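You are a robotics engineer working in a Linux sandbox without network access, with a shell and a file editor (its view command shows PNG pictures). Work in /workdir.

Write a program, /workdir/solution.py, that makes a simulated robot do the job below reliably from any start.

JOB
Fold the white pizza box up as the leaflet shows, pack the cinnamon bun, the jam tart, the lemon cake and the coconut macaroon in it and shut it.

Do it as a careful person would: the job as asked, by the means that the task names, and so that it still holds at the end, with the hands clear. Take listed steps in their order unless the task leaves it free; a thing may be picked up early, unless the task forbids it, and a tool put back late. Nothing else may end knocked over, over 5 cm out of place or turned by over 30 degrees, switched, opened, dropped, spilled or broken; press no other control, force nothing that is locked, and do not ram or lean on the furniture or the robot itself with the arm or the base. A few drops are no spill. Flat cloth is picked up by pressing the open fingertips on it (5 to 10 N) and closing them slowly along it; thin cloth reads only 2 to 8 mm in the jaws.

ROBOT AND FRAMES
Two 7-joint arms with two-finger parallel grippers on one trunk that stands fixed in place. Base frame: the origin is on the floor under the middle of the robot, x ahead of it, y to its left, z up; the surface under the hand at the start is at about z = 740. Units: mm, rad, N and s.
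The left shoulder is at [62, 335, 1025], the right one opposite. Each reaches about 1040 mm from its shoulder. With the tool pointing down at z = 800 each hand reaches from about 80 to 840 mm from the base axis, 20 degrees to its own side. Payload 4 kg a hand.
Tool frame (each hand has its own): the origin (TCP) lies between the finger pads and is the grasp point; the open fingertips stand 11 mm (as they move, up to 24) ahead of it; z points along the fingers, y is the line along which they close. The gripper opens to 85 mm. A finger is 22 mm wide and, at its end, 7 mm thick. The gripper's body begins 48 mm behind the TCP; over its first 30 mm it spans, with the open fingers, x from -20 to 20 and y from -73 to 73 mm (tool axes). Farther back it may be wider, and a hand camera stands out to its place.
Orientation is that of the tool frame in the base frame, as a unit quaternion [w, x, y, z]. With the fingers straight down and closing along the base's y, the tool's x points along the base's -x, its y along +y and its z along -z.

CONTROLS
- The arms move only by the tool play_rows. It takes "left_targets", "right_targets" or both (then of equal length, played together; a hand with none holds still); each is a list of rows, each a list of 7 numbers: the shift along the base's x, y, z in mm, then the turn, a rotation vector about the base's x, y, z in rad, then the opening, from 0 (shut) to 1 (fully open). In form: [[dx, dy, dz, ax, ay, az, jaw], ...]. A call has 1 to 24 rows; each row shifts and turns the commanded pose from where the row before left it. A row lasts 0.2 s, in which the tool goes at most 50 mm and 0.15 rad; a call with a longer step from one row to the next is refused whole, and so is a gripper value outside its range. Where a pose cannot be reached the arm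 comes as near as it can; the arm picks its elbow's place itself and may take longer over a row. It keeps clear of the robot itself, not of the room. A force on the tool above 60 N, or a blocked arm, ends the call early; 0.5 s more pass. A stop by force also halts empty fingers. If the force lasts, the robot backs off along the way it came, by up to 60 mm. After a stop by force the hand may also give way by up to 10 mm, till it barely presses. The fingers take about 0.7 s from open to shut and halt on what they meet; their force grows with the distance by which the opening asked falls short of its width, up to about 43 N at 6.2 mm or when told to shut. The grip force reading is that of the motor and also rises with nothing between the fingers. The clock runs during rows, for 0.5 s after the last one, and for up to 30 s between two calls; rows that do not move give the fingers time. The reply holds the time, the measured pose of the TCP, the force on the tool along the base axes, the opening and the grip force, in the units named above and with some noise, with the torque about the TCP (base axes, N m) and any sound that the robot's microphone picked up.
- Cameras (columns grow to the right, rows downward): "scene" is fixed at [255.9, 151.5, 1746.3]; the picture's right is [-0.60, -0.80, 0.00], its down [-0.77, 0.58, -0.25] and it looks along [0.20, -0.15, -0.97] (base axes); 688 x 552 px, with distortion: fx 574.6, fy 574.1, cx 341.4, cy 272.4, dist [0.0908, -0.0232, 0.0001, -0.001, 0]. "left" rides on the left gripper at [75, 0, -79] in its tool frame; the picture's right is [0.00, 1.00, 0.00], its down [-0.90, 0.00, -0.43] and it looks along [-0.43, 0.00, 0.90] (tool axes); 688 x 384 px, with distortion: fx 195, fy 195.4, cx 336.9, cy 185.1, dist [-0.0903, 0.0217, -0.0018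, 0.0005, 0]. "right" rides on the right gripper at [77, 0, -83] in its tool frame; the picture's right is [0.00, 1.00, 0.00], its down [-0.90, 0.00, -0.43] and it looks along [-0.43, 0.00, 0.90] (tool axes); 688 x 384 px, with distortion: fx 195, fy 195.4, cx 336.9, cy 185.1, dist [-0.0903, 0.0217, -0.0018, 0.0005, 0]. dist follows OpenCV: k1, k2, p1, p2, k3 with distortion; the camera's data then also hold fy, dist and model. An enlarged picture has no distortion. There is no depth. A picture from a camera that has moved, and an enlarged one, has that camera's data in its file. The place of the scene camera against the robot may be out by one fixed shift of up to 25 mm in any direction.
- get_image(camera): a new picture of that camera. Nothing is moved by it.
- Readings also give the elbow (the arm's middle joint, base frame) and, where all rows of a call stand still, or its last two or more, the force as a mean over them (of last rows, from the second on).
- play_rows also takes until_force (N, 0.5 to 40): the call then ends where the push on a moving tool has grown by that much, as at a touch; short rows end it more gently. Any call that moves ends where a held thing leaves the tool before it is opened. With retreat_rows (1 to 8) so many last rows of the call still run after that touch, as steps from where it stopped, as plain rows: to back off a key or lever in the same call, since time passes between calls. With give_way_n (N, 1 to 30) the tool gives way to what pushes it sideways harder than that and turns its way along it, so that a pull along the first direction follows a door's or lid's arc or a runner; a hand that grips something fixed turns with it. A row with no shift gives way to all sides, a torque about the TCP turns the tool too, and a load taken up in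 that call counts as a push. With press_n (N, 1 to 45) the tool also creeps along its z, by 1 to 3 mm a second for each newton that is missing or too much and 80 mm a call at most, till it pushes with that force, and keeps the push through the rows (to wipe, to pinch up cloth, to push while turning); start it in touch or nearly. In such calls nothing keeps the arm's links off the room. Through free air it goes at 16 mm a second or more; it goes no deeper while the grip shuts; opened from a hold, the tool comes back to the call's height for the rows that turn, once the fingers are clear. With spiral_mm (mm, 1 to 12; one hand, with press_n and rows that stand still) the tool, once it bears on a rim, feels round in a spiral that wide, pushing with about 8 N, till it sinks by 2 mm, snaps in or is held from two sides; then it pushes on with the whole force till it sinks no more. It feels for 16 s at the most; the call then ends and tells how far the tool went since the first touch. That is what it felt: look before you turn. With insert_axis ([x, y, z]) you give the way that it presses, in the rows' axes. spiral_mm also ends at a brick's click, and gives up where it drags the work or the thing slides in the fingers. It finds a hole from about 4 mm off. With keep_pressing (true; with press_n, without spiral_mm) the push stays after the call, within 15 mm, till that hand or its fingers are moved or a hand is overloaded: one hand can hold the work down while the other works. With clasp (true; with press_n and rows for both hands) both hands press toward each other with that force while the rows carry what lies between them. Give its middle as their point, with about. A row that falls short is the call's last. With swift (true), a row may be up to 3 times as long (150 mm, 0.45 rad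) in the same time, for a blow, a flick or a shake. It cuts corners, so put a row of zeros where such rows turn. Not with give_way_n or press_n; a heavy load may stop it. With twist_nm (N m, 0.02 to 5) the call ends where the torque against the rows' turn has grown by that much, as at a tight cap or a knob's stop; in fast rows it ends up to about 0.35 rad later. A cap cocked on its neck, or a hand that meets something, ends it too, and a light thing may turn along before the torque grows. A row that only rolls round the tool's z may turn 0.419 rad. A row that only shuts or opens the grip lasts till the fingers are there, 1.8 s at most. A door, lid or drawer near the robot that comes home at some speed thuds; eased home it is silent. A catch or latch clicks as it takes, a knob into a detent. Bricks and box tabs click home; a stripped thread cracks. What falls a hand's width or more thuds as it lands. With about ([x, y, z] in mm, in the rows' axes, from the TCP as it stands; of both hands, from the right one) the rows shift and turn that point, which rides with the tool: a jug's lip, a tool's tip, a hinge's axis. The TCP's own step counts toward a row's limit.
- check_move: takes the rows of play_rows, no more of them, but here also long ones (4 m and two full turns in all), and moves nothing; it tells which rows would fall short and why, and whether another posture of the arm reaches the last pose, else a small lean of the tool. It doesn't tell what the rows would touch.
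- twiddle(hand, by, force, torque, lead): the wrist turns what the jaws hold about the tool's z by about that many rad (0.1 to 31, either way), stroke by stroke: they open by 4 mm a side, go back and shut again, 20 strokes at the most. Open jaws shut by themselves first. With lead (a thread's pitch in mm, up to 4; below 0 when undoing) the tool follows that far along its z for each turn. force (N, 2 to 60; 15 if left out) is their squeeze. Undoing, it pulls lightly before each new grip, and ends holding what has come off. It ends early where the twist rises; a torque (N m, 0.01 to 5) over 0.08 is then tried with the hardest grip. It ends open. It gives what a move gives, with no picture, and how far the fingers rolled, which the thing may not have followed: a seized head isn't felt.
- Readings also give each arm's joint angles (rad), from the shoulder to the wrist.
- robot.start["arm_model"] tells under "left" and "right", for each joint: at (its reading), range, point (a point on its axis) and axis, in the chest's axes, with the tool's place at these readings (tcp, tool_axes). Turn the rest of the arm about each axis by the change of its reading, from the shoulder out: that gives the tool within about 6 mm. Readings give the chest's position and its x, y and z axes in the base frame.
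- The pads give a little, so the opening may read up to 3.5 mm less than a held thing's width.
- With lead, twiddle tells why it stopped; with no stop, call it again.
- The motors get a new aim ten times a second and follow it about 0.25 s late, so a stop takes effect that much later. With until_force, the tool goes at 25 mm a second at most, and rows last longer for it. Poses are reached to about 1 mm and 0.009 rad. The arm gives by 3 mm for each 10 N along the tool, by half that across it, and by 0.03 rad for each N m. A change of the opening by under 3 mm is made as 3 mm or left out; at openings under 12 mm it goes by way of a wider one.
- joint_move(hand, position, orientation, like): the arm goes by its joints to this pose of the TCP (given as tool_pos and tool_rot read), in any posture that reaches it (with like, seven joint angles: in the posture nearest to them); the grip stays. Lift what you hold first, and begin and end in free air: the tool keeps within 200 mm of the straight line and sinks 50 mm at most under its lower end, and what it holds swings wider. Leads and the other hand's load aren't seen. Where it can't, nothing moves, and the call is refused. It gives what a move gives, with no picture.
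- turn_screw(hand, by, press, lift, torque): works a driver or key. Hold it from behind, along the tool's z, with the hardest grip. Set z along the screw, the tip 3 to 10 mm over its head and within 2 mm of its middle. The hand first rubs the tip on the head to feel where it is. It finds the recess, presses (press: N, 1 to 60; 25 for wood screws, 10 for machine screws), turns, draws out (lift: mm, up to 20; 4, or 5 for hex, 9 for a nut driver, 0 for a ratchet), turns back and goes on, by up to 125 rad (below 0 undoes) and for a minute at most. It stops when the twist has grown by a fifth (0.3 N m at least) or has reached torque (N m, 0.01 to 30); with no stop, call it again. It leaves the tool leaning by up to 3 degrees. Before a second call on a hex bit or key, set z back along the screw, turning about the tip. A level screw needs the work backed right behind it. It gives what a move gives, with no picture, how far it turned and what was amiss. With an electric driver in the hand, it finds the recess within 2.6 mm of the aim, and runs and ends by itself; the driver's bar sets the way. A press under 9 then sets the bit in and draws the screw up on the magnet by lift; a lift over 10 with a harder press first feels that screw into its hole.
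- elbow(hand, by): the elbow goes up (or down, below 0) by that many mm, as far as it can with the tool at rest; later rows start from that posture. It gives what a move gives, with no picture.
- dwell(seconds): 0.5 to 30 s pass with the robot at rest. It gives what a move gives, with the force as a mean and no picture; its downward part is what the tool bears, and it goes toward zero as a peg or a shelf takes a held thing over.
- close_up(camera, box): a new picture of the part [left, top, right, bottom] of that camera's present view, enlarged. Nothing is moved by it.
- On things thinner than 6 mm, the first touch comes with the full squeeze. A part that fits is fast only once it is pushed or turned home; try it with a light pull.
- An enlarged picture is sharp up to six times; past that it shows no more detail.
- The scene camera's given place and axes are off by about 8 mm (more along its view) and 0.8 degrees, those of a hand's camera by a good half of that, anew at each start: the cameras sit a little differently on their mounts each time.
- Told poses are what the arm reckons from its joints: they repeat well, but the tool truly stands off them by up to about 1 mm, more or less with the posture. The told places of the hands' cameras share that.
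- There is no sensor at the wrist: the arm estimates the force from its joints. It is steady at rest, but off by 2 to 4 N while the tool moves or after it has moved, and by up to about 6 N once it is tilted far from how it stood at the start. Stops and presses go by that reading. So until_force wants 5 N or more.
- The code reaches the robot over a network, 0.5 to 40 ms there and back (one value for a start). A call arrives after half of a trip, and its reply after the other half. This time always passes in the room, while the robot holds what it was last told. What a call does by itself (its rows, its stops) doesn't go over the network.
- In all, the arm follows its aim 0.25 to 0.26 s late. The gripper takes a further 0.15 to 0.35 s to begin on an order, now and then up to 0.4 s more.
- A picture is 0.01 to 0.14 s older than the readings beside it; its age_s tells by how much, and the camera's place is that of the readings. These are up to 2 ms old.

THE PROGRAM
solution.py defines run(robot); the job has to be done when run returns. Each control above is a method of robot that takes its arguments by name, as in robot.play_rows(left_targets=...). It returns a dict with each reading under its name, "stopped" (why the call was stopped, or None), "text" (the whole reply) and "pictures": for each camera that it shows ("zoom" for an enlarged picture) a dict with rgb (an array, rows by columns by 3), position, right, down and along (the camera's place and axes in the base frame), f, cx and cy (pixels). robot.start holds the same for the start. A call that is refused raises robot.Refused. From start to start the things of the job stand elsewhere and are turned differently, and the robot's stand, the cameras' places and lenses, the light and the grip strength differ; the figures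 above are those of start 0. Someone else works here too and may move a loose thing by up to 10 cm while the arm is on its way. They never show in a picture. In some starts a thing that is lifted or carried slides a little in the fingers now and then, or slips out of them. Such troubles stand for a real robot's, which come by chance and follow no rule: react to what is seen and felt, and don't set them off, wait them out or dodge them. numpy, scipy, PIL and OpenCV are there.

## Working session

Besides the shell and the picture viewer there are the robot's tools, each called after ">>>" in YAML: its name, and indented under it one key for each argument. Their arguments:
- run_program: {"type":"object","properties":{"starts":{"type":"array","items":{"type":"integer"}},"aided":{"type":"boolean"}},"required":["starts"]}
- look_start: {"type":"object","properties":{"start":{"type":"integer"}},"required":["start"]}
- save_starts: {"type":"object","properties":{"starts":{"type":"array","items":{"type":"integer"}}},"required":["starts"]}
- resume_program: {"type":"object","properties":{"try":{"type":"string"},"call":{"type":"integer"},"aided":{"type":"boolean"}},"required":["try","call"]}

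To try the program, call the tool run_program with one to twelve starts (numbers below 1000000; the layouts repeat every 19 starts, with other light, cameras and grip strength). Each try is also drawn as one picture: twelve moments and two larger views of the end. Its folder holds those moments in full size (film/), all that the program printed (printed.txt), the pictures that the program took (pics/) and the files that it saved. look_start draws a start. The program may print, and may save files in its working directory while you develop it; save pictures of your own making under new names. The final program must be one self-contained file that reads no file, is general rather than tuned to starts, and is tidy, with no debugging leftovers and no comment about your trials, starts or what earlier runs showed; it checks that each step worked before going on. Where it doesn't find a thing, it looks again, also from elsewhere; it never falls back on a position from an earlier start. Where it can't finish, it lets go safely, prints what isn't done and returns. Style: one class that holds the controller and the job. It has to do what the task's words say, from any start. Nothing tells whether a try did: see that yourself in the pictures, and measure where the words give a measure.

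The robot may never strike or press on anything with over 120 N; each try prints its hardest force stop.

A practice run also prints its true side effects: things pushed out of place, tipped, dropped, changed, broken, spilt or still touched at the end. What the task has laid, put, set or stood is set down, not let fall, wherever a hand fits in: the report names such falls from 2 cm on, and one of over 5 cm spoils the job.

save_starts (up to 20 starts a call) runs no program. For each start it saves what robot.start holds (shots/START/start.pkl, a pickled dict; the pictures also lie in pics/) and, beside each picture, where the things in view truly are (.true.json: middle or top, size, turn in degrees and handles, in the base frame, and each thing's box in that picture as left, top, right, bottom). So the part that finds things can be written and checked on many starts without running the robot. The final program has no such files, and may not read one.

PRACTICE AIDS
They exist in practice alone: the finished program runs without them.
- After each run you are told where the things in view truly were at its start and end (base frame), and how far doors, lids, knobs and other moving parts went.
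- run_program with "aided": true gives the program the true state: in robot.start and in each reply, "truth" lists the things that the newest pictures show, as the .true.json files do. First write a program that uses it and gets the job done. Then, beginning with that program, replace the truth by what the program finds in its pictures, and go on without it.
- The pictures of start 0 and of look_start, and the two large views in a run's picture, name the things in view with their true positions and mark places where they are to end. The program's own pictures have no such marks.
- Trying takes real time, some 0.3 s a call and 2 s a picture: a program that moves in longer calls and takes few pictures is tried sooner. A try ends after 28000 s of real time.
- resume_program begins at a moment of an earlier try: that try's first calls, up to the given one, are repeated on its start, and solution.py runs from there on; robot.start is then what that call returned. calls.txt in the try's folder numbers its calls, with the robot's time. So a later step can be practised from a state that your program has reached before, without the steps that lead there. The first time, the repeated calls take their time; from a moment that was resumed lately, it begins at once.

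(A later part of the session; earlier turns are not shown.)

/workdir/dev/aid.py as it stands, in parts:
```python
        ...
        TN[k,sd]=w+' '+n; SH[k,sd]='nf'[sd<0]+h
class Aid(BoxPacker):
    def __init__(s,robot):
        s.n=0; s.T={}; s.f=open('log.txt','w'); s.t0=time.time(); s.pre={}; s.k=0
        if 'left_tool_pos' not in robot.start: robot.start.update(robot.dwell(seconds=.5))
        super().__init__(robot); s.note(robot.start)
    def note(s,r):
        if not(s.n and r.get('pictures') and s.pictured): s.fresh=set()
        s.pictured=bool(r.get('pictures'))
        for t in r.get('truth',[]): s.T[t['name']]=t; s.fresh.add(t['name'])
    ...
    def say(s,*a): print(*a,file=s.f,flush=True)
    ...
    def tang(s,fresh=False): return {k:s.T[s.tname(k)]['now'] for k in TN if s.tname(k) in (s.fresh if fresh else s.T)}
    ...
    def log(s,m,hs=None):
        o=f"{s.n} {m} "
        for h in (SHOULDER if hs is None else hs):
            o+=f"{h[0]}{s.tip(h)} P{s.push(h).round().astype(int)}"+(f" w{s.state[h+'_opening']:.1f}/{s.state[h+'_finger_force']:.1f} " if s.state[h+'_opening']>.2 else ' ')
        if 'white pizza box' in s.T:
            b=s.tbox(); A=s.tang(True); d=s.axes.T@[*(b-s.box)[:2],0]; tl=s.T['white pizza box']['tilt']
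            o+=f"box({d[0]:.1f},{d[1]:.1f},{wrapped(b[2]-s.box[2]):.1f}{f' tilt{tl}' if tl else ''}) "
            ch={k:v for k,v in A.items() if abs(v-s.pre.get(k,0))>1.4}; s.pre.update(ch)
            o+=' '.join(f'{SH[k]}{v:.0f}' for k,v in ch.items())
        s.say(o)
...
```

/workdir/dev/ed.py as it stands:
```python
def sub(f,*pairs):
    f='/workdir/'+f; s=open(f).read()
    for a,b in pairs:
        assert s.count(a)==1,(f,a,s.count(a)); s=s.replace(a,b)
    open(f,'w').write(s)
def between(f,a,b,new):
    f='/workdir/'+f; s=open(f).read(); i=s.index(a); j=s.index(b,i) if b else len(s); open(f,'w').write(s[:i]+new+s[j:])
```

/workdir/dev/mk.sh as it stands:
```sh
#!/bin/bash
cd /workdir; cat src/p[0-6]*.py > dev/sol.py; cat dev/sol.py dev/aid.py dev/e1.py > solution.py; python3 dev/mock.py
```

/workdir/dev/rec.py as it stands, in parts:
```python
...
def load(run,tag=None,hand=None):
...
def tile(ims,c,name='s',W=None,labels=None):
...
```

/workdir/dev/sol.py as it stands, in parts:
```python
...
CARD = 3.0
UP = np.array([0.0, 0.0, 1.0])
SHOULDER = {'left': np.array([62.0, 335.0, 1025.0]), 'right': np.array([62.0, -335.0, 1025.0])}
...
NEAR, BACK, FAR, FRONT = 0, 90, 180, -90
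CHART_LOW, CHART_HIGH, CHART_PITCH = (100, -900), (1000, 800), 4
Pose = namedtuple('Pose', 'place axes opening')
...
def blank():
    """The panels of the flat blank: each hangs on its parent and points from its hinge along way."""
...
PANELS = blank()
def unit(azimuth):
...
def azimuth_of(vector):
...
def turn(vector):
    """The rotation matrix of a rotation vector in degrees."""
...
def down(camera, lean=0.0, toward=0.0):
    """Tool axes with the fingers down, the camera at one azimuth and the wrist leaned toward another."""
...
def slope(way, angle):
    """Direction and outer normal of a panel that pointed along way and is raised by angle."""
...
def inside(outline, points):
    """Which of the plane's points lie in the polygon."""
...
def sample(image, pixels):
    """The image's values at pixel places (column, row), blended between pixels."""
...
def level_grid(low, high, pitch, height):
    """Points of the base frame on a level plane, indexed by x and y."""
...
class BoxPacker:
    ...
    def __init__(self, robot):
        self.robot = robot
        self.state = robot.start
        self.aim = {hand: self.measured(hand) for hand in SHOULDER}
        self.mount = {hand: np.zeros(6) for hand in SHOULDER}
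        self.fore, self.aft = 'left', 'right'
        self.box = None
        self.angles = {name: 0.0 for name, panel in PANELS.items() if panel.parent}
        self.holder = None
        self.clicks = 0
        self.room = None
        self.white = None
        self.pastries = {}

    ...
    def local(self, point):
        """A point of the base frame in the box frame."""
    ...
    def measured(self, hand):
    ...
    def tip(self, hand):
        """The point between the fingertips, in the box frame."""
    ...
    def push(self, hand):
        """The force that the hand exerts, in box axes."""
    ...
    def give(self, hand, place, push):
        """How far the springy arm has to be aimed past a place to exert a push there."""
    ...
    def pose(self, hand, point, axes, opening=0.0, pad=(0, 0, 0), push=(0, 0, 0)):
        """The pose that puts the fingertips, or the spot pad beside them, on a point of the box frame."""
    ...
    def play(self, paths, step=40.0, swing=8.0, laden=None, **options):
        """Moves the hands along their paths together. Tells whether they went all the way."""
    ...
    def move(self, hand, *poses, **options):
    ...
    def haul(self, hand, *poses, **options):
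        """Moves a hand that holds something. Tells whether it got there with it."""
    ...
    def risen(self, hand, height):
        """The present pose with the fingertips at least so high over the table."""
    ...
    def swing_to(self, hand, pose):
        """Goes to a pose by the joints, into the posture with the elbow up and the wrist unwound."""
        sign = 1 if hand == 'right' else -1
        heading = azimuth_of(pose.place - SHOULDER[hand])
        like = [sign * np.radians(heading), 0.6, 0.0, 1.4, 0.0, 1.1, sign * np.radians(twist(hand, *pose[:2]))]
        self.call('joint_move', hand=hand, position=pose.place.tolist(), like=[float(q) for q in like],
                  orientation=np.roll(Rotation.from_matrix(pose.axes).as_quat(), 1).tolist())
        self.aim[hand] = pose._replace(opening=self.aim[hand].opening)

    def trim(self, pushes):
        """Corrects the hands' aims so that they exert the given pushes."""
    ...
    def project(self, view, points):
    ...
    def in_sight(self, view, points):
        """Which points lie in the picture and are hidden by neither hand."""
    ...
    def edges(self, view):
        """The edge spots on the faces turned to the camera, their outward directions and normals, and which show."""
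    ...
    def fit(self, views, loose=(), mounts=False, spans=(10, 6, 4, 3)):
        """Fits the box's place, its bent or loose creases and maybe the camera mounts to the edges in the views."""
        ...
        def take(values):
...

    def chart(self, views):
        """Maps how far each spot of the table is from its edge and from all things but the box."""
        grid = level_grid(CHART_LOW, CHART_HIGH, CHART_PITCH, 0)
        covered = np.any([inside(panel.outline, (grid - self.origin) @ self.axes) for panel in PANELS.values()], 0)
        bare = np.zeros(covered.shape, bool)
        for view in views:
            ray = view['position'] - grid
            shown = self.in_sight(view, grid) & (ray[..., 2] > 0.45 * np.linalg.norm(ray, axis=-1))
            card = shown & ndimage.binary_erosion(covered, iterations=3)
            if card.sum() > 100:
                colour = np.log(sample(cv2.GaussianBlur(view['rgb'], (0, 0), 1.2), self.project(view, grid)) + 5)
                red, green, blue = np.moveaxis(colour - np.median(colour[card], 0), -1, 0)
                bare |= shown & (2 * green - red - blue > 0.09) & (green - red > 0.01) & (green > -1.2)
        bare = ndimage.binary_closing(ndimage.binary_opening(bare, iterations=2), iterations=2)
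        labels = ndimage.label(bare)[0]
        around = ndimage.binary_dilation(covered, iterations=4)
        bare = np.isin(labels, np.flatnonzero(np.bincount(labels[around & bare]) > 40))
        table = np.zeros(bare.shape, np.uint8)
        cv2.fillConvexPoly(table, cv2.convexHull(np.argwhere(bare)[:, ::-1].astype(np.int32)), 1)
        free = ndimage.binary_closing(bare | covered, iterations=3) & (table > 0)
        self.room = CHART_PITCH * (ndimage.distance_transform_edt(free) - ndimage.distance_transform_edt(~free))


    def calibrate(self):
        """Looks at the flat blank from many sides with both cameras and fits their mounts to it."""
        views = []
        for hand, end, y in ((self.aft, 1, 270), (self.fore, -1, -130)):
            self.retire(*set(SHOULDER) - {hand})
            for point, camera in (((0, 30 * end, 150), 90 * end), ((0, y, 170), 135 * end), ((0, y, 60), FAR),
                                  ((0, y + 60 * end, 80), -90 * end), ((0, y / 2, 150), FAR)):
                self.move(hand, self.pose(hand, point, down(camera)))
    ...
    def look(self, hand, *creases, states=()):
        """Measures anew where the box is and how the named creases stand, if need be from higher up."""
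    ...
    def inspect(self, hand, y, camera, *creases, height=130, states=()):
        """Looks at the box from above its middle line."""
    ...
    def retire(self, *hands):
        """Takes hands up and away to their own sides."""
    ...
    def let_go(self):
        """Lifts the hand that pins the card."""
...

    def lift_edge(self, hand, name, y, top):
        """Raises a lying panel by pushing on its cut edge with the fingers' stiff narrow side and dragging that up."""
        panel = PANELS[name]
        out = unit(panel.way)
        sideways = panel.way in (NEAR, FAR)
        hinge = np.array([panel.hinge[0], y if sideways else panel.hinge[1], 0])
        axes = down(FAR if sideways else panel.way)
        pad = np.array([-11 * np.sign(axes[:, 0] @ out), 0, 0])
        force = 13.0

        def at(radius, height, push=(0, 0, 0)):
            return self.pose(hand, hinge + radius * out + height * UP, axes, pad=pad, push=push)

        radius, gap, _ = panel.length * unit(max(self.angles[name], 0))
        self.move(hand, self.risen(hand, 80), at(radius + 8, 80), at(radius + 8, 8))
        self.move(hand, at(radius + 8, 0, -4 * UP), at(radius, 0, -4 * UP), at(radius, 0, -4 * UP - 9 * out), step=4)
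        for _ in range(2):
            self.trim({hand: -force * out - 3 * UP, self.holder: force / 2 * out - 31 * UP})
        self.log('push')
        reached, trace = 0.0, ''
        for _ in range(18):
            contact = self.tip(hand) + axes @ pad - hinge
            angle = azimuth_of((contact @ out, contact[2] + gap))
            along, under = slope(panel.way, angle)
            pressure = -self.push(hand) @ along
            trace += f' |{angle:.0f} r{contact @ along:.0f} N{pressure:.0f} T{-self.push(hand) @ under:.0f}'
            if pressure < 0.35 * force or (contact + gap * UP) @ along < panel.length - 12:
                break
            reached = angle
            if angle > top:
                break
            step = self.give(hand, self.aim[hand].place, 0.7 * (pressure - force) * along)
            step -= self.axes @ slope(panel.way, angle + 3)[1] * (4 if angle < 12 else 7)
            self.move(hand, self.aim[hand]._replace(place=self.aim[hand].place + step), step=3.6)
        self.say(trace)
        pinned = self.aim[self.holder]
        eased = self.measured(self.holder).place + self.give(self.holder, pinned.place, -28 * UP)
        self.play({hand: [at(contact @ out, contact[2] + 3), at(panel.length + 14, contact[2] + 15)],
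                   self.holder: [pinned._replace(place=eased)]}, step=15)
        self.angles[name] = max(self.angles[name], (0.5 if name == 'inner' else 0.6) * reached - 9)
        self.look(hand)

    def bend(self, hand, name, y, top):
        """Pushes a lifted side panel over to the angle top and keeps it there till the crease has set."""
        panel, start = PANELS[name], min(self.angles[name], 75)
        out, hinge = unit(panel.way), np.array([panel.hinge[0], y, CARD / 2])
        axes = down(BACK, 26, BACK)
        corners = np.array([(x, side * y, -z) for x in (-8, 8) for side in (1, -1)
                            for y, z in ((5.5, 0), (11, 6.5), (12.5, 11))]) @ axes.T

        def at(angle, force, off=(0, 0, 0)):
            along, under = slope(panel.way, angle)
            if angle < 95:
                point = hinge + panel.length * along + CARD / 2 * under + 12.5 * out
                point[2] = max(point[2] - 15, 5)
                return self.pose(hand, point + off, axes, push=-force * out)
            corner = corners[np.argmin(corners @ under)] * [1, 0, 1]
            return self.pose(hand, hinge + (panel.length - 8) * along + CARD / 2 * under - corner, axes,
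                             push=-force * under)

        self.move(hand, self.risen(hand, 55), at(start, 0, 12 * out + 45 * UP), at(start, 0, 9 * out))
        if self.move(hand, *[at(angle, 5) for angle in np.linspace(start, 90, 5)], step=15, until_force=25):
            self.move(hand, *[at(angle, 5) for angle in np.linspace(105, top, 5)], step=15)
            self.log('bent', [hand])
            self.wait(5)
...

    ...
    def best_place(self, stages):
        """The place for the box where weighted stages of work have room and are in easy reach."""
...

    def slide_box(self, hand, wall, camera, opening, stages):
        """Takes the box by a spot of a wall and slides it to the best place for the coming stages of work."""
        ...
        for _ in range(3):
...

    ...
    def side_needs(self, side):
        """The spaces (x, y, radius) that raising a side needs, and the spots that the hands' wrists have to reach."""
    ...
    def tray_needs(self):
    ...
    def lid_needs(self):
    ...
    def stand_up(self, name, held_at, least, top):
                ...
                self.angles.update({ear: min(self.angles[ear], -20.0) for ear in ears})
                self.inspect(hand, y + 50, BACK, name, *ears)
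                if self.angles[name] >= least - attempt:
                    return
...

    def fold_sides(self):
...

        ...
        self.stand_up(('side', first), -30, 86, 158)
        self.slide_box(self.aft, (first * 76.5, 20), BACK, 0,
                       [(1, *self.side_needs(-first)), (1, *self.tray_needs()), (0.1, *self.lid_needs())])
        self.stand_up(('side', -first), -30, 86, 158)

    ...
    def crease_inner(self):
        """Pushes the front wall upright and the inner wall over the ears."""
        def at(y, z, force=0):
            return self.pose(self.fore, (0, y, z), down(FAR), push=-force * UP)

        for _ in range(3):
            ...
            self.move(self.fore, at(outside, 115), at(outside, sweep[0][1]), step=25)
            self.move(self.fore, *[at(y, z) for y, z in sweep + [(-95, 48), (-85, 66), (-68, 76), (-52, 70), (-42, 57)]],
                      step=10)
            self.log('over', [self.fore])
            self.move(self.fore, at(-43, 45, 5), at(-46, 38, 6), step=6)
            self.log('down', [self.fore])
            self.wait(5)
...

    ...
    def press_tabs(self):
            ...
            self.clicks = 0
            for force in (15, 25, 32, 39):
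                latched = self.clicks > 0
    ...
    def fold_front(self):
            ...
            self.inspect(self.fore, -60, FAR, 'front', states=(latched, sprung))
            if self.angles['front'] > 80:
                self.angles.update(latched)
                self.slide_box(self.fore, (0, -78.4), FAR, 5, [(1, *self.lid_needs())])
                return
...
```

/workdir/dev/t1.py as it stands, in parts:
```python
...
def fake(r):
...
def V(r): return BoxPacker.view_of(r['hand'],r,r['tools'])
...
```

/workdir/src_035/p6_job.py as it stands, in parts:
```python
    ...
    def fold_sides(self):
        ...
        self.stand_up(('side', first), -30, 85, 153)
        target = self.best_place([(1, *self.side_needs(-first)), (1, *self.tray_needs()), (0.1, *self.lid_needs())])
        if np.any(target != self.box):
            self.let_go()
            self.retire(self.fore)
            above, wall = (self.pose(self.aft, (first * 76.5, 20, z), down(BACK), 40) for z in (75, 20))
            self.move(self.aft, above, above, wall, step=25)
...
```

View /workdir/pics/s.png

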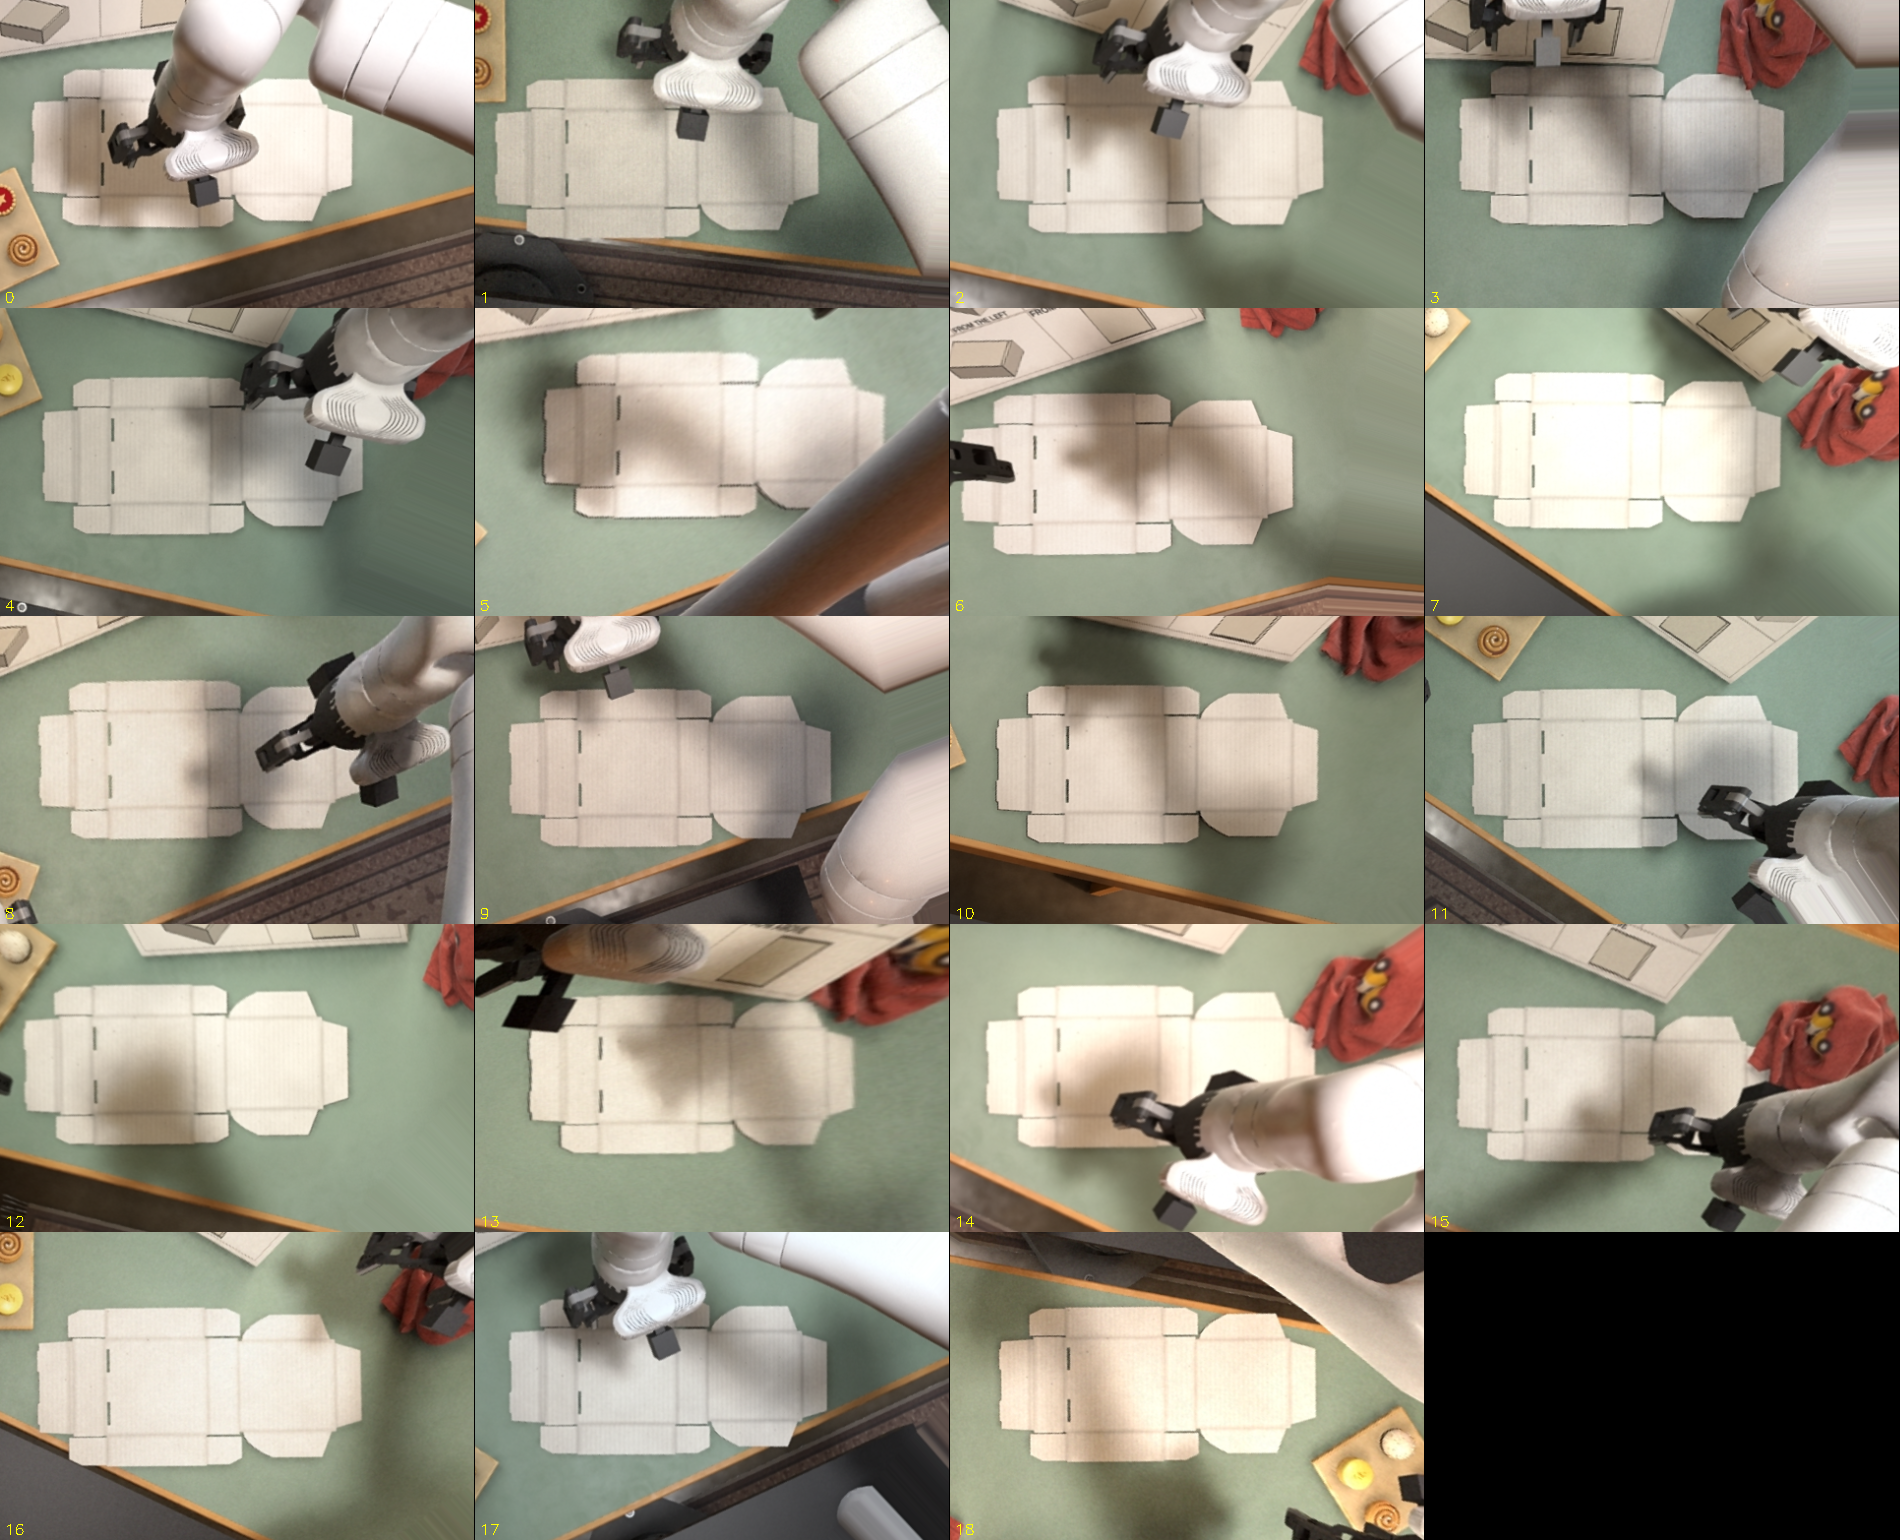

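```bash
cd /workdir && python3 - <<'E'
import sys; sys.path.insert(0,'dev')
from ed import *
between('src/p5_fold.py','    def lift_edge(','    def bend(','''    def lift_edge(self, hand, name, y, top):
        """Raises a lying panel by pushing on its cut edge with the pad of an open finger and dragging that up."""
        panel = PANELS[name]
        out = unit(panel.way)
        sideways = panel.way in (NEAR, FAR)
        hinge = np.array([panel.hinge[0], y if sideways else panel.hinge[1], 0])
        axes, opening, force = down(BACK if sideways else FAR, 8, panel.way), 56, 15.0
        pad = np.array([0, opening / 2 * np.sign(axes[:, 1] @ out), 0])

        def at(radius, height, push=(0, 0, 0)):
            return self.pose(hand, hinge + radius * out + height * UP, axes, opening, pad, push)

        radius, gap, _ = panel.length * unit(max(self.angles[name], 0))
        height = max(gap - 5, 0)
        ground = -4 * UP * (height == 0)
        self.move(hand, self.risen(hand, 80), at(radius + 8, 80), at(radius + 8, height + 8))
        self.move(hand, at(radius + 8, height, ground), at(radius, height, ground),
                  at(radius - 2, height, ground - 10 * out), step=4)
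        for _ in range(2):
            self.trim({hand: ground - force * out, self.holder: force / 3 * out - 33 * UP})
        self.log('push')
        reached, trace = 0.0, ''
        for _ in range(20):
            contact = self.tip(hand) + axes @ pad - hinge
            edge = contact + (gap - height) * UP
            angle = azimuth_of((edge @ out, edge[2]))
            along, under = slope(panel.way, angle)
            pressure = -self.push(hand) @ along
            trace += f' |{angle:.0f} r{edge @ along:.0f} N{pressure:.0f} T{-self.push(hand) @ under:.0f}'
            if pressure < 0.35 * force or edge @ along < panel.length - 12:
                break
            reached = angle
            if angle > top:
                break
            step = self.give(hand, self.aim[hand].place, 0.7 * (pressure - force) * along)
            step -= self.axes @ slope(panel.way, angle + 3)[1] * (4 if angle < 18 else 7)
            self.move(hand, self.aim[hand]._replace(place=self.aim[hand].place + step), step=3)
        self.say(trace)
        pinned = self.aim[self.holder]
        eased = self.measured(self.holder).place + self.give(self.holder, pinned.place, -28 * UP)
        self.play({hand: [at(contact @ out, contact[2] + 3), at(panel.length + 14, contact[2] + 15)],
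                   self.holder: [pinned._replace(place=eased)]}, step=15)
        self.angles[name] = max(self.angles[name], (0.5 if name == 'inner' else 0.6) * reached - 9)
        self.look(hand)

''')
between('src/p5_fold.py','    def slide_box(',None,'''    def draw_box(self, hand, wall, axes, opening, target):
        """Takes the box by a spot of a wall and draws it over the table toward a place."""
        above, astride = (self.pose(hand, (*wall, z), axes, 40) for z in (75, 22))
        self.move(hand, above, above, astride, step=25)
        self.grip(hand, opening)
        grip, path = self.aim[hand], []
        for part in np.linspace(0, 1, 7):
            x, y, yaw = part * (target - self.box)
            rotation = turn(yaw * UP)
            path.append(Pose(self.origin + (x, y, 0) + rotation @ (grip.place - self.origin),
                             rotation @ grip.axes, opening))
        self.haul(hand, *path, step=15, swing=3)
        done = np.argmin([np.linalg.norm(pose.place - self.aim[hand].place) for pose in path]) / 6
        self.log(f'slid {self.box} {target}', [hand])
        self.box = self.box + done * (target - self.box)
        self.grip(hand, 40)

    def slide_box(self, hand, wall, camera, opening, target):
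        """Slides the box to a place and checks that it is there."""
        for _ in range(3):
            if np.linalg.norm((target - self.box) * (1, 1, 3)) < 15:
                return
            self.let_go()
            self.retire(*set(SHOULDER) - {hand})
            self.draw_box(hand, wall, down(camera), opening, target)
            self.inspect(hand, 2 * wall[1] if camera == BACK else -20, camera)

    def pull_free(self, side, target):
        """Holds down what lies on the blank and draws the blank out from under it by a raised side."""
        x, y, _ = self.local(self.burden)
        above, pinning = (self.pose(self.aft, (x, y, z), down(FAR), push=-force * UP) for z, force in ((130, 0), (2, 14)))
        self.move(self.aft, self.risen(self.aft, 130), above)
        self.move(self.aft, pinning, step=12)
        self.log('burden', [self.aft])
        self.let_go()
        self.draw_box(self.fore, (side * 76.5, -25), down(FRONT, 20, FRONT), 0, target)
        self.move(self.aft, above, step=20)
        self.retire(self.fore)
        self.inspect(self.aft, 150, FAR)
''')
sub('src/p6_job.py',("""        self.slide_box(self.aft, (first * 76.5, 20), BACK, 0,
                       [(1, *self.side_needs(-first)), (1, *self.tray_needs()), (0.1, *self.lid_needs())])
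""","""        target = self.best_place([(1, *self.side_needs(-first)), (1, *self.tray_needs()), (0.1, *self.lid_needs())])
        if self.burden is not None:
            self.pull_free(first, target)
        self.slide_box(self.aft, (first * 76.5, 20), BACK, 0, target)
"""),
("FAR, 5, [(1, *self.lid_needs())])","FAR, 5, self.best_place([(1, *self.lid_needs())]))"),
("""                self.inspect(hand, y + 50, BACK, name, *ears)
""","""                self.inspect(hand, y + 50, BACK, name, *ears[-1:])
                self.angles.update({ear: self.angles[ears[-1]] for ear in ears})
"""),
("if self.angles['front'] > 80:","if self.angles['front'] > 74:"),
("(15, 25, 32, 39)","(15, 25, 32, 39, 44)"),
("""        \"\"\"Pushes the front wall upright and the inner wall over the ears.\"\"\"
        def at(y, z, force=0):
            return self.pose(self.fore, (0, y, z), down(FAR), push=-force * UP)
""","""        \"\"\"Pushes the front wall upright and the inner wall over the ears, near the top so that both creases take.\"\"\"
        def at(y, z, force=0):
            return self.pose(self.fore, (0, y, z), down(FAR), push=-force * UP)

        def over(angle):
            along, under = slope(FRONT, 90 + angle)
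            point = (0, -88, 50.6) + 21 * along + CARD / 2 * under
            return self.pose(self.fore, point, down(FAR), push=-min(angle, 13) * under)
"""),
("""            self.move(self.fore, *[at(y, z) for y, z in sweep + [(-95, 48), (-85, 66), (-68, 76), (-52, 70), (-42, 57)]],
                      step=10)
            self.log('over', [self.fore])
            self.move(self.fore, at(-43, 45, 5), at(-46, 38, 6), step=6)
""","""            self.move(self.fore, *[at(y, z) for y, z in sweep + [(-95, 48)]], step=10)
            for part in ((0, 15, 30), (45, 60), (75, 85)):
                self.move(self.fore, *map(over, part), step=6)
                self.log('over', [self.fore])
            self.move(self.fore, at(-45, 55, 5), at(-43, 45, 5), at(-46, 38, 6), step=6)
"""))
sub('src/p2_arm.py',("        self.room = None\n","        self.room = None\n        self.burden = None\n"))
between('src/p3_eye.py','    def chart(',None,'''    def chart(self, views):
        """Maps how far each spot of the table is from its edge and from other things, and what lies on the blank."""
        grid = level_grid(CHART_LOW, CHART_HIGH, CHART_PITCH, 0)
        covered = np.any([inside(panel.outline, (grid - self.origin) @ self.axes) for panel in PANELS.values()], 0)
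        bare, seen, plain = np.zeros((3, *covered.shape), bool)
        for view in views:
            ray = view['position'] - grid
            shown = self.in_sight(view, grid) & (ray[..., 2] > 0.45 * np.linalg.norm(ray, axis=-1))
            card = shown & ndimage.binary_erosion(covered, iterations=3)
            if card.sum() > 100:
                colour = np.log(sample(cv2.GaussianBlur(view['rgb'], (0, 0), 1.2), self.project(view, grid)) + 5)
                red, green, blue = np.moveaxis(colour - np.median(colour[card], 0), -1, 0)
                bare |= shown & (2 * green - red - blue > 0.09) & (green - red > 0.01) & (green > -1.2)
                plain |= shown & (np.hypot(red - green, green - blue) < 0.4)
                seen |= shown
        bare = ndimage.binary_closing(ndimage.binary_opening(bare, iterations=2), iterations=2)
        labels = ndimage.label(bare)[0]
        around = ndimage.binary_dilation(covered, iterations=4)
        bare = np.isin(labels, np.flatnonzero(np.bincount(labels[around & bare]) > 40))
        table = np.zeros(bare.shape, np.uint8)
        cv2.fillConvexPoly(table, cv2.convexHull(np.argwhere(bare)[:, ::-1].astype(np.int32)), 1)
        free = ndimage.binary_closing(bare | covered, iterations=3) & (table > 0)
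        things = ndimage.binary_opening(seen & ~plain & (table > 0), iterations=2)
        if (things & covered).sum() > 2:
            distance = CHART_PITCH * ndimage.distance_transform_edt(~(things & covered))
            free &= distance > 35
            distance[ndimage.binary_dilation(around, iterations=2) | ~ndimage.binary_erosion(things, iterations=4)] += 1e3
            self.burden = grid[np.unravel_index(distance.argmin(), distance.shape)]
        self.room = CHART_PITCH * (ndimage.distance_transform_edt(free) - ndimage.distance_transform_edt(~free))
''')
sub('dev/aid.py',("A=s.tang(True)\n            o+=f\" err(","A=s.tang(True)\n            if 'top' in A and 'inner' in A: A['inner']+=A['top']-s.angles['top']; A['top']=s.angles['top']\n            o+=f\" err("))
E
cat src/p[0-6]*.py > dev/sol.py; cd dev; cat > t11.py <<'E'
from t1 import *
import sol
src=open('sol.py').read().replace("        if (things & covered).sum() > 2:","        self.dbg=(things,covered,seen&~plain)\n        if (things & covered).sum() > 2:"); G={}; exec(src,G)
ims=[];lab=[]
for run in sys.argv[1:]:
    R=load(run); R=[r for r in R if 'survey' in r['tag'] or r['tag']=='cal']; s=fake(R[-1]); s.box=R[-1]['tbox'].copy(); W=[V(r) for r in R]; s.fit(W[4:],mounts=True,spans=(20,14,10,6,4,3,3)); s.burden=None
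    G['BoxPacker'].chart(s,W); th,cv,raw=s.dbg
    im=np.dstack([np.clip(np.where(s.room>0,100+s.room,0),0,255)]*3); im[th]=(200,0,0); im[cv&~th]=(0,0,200); im[cv&th]=(255,255,0)
    tg=s.best_place([(1, *s.side_needs(-1)), (1, *s.tray_needs()), (0.1, *s.lid_needs())])
    print(run,(th&cv).sum(),(raw&cv).sum(),s.burden,None if s.burden is None else s.local(s.burden),s.box,tg)
    if s.burden is not None: i,j=((s.burden[:2]-CHART_LOW)/4).astype(int); im[i-2:i+3,j-2:j+3]=(0,255,0)
    s.box=tg; P=s.edges({'position':1e4*UP})[0]; ij=((P[:,:2]-CHART_LOW)/4).astype(int); im[ij[:,0],ij[:,1]]=(0,255,255)
    ims.append(im[::-1,::-1]); lab.append(run)
tile(ims,3,W=630,labels=lab)
E
python3 t11.py 040_start{3,15,16,18,8} 033_start{7,15,17,3}
```

```text
040_start3 0 0 None None [ 498.55 -278.3   176.93] [ 418.55 -248.3   189.  ]
040_start15 28 32 [ 788. -600.  740.] [-55.75 343.98   0.  ] [ 619.08 -295.21  199.79] [ 479.08 -275.21  183.  ]
040_start16 0 0 None None [ 327.45 -186.38  205.78] [ 387.45 -206.38  198.  ]
040_start18 0 0 None None [ 381.84 -202.55   11.22] [ 411.84 -172.55    9.  ]
040_start8 0 0 None None [ 619.58 -272.58  158.45] [ 539.58 -232.58  192.  ]
033_start7 0 0 None None [ 368.42 -205.56  213.68] [ 428.42 -205.56  186.  ]
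033_start15 41 43 [ 788. -600.  740.] [-55.62 343.78   0.  ] [ 619.24 -295.38  199.8 ] [ 479.24 -275.38  183.  ]
033_start17 0 0 None None [425.91 -71.82 155.33] [475.91 -91.82 180.  ]
033_start3 0 0 None None [ 499.34 -278.07  176.79] [ 429.34 -238.07  186.  ]
```

View /workdir/pics/s.png

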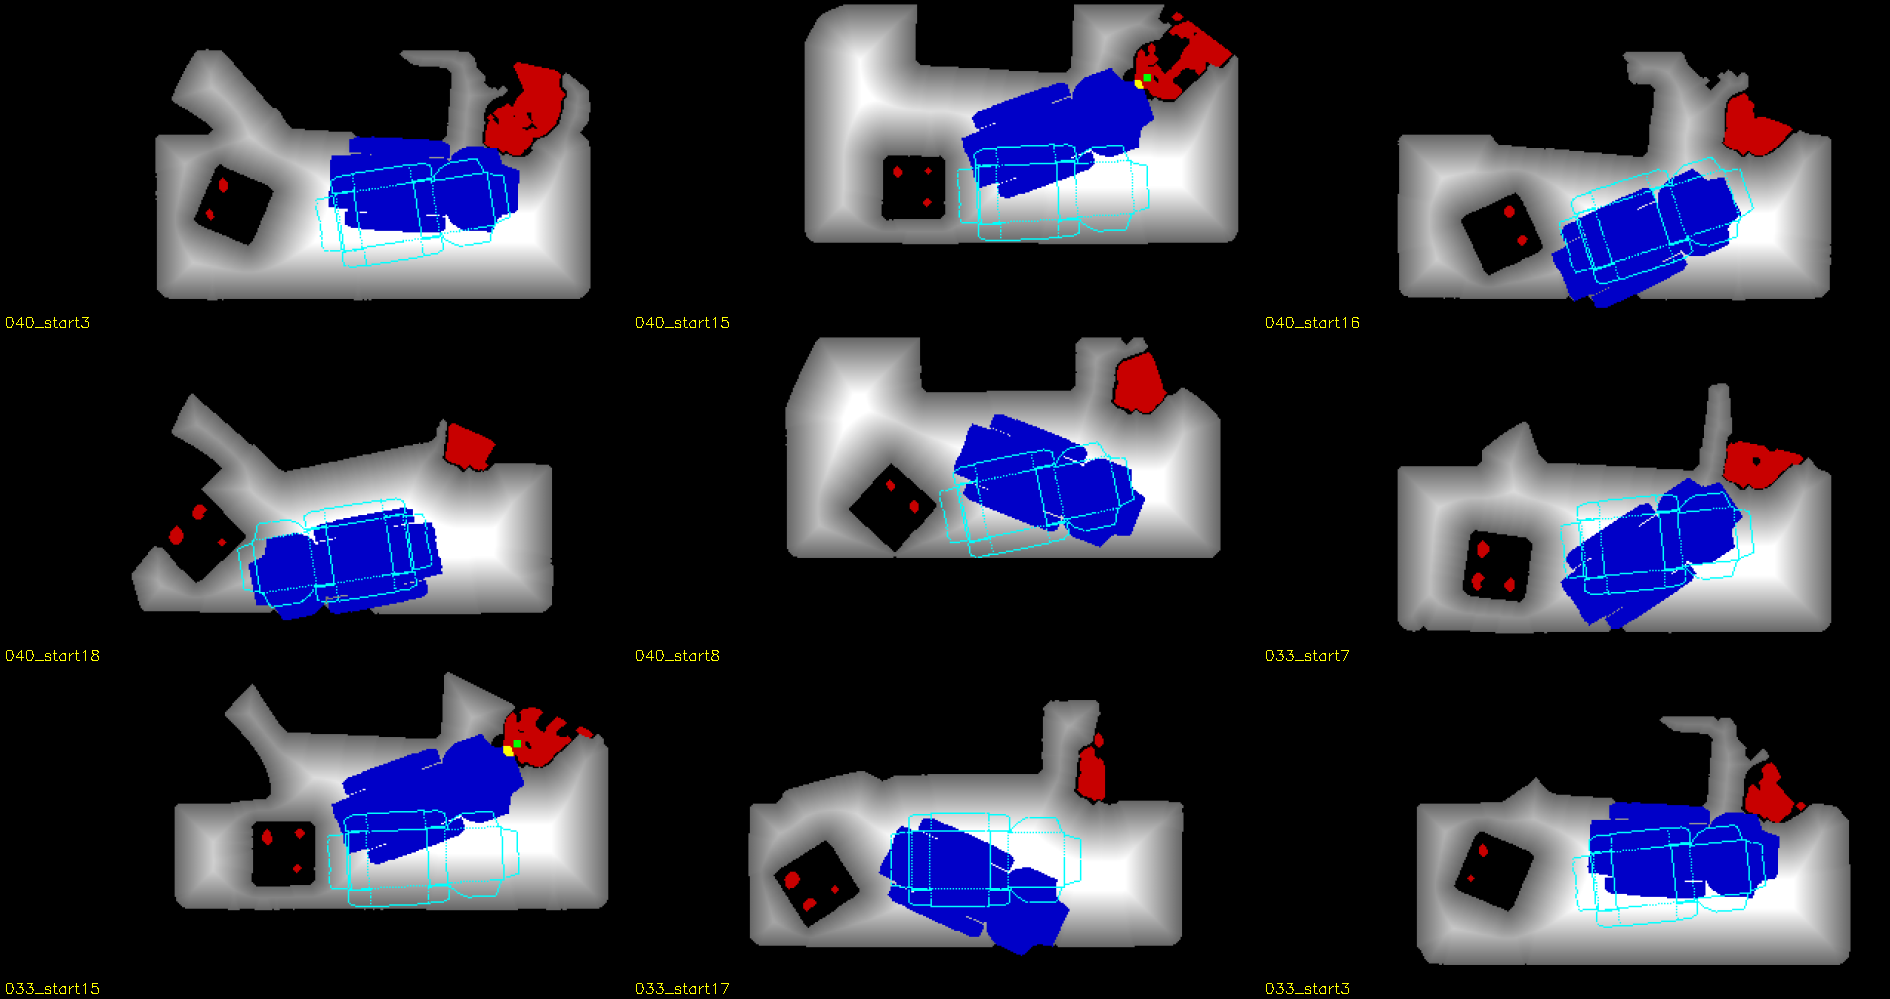

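```bash
cd /workdir && python3 - <<'E'
import sys; sys.path.insert(0,'dev')
from ed import *
sub('src/p3_eye.py',("""                plain |= shown & (np.hypot(red - green, green - blue) < 0.4)
                seen |= shown
""","""                plain |= shown & (red > -1.6) & (np.hypot(red - green, green - blue) < 0.4)
                seen |= shown & (red > -1.6)
"""))
E
printf 'def run(robot):\n    Truth(robot).stages(ALL)\n' > dev/e1.py; bash dev/mk.sh; cd dev; python3 t11.py 040_start{3,15} 033_start{7,15,3}
```

```text
real 26 sim 668.5000000000005 468 126
040_start3 0 0 None None [ 498.55 -278.3   176.93] [ 418.55 -248.3   189.  ]
040_start15 28 32 [ 788. -600.  740.] [-55.75 343.98   0.  ] [ 619.08 -295.21  199.79] [ 479.08 -275.21  183.  ]
033_start7 0 0 None None [ 368.42 -205.56  213.68] [ 428.42 -205.56  186.  ]
033_start15 41 43 [ 788. -600.  740.] [-55.62 343.78   0.  ] [ 619.24 -295.38  199.8 ] [ 479.24 -275.38  183.  ]
033_start3 0 0 None None [ 499.34 -278.07  176.79] [ 429.34 -238.07  186.  ]
```

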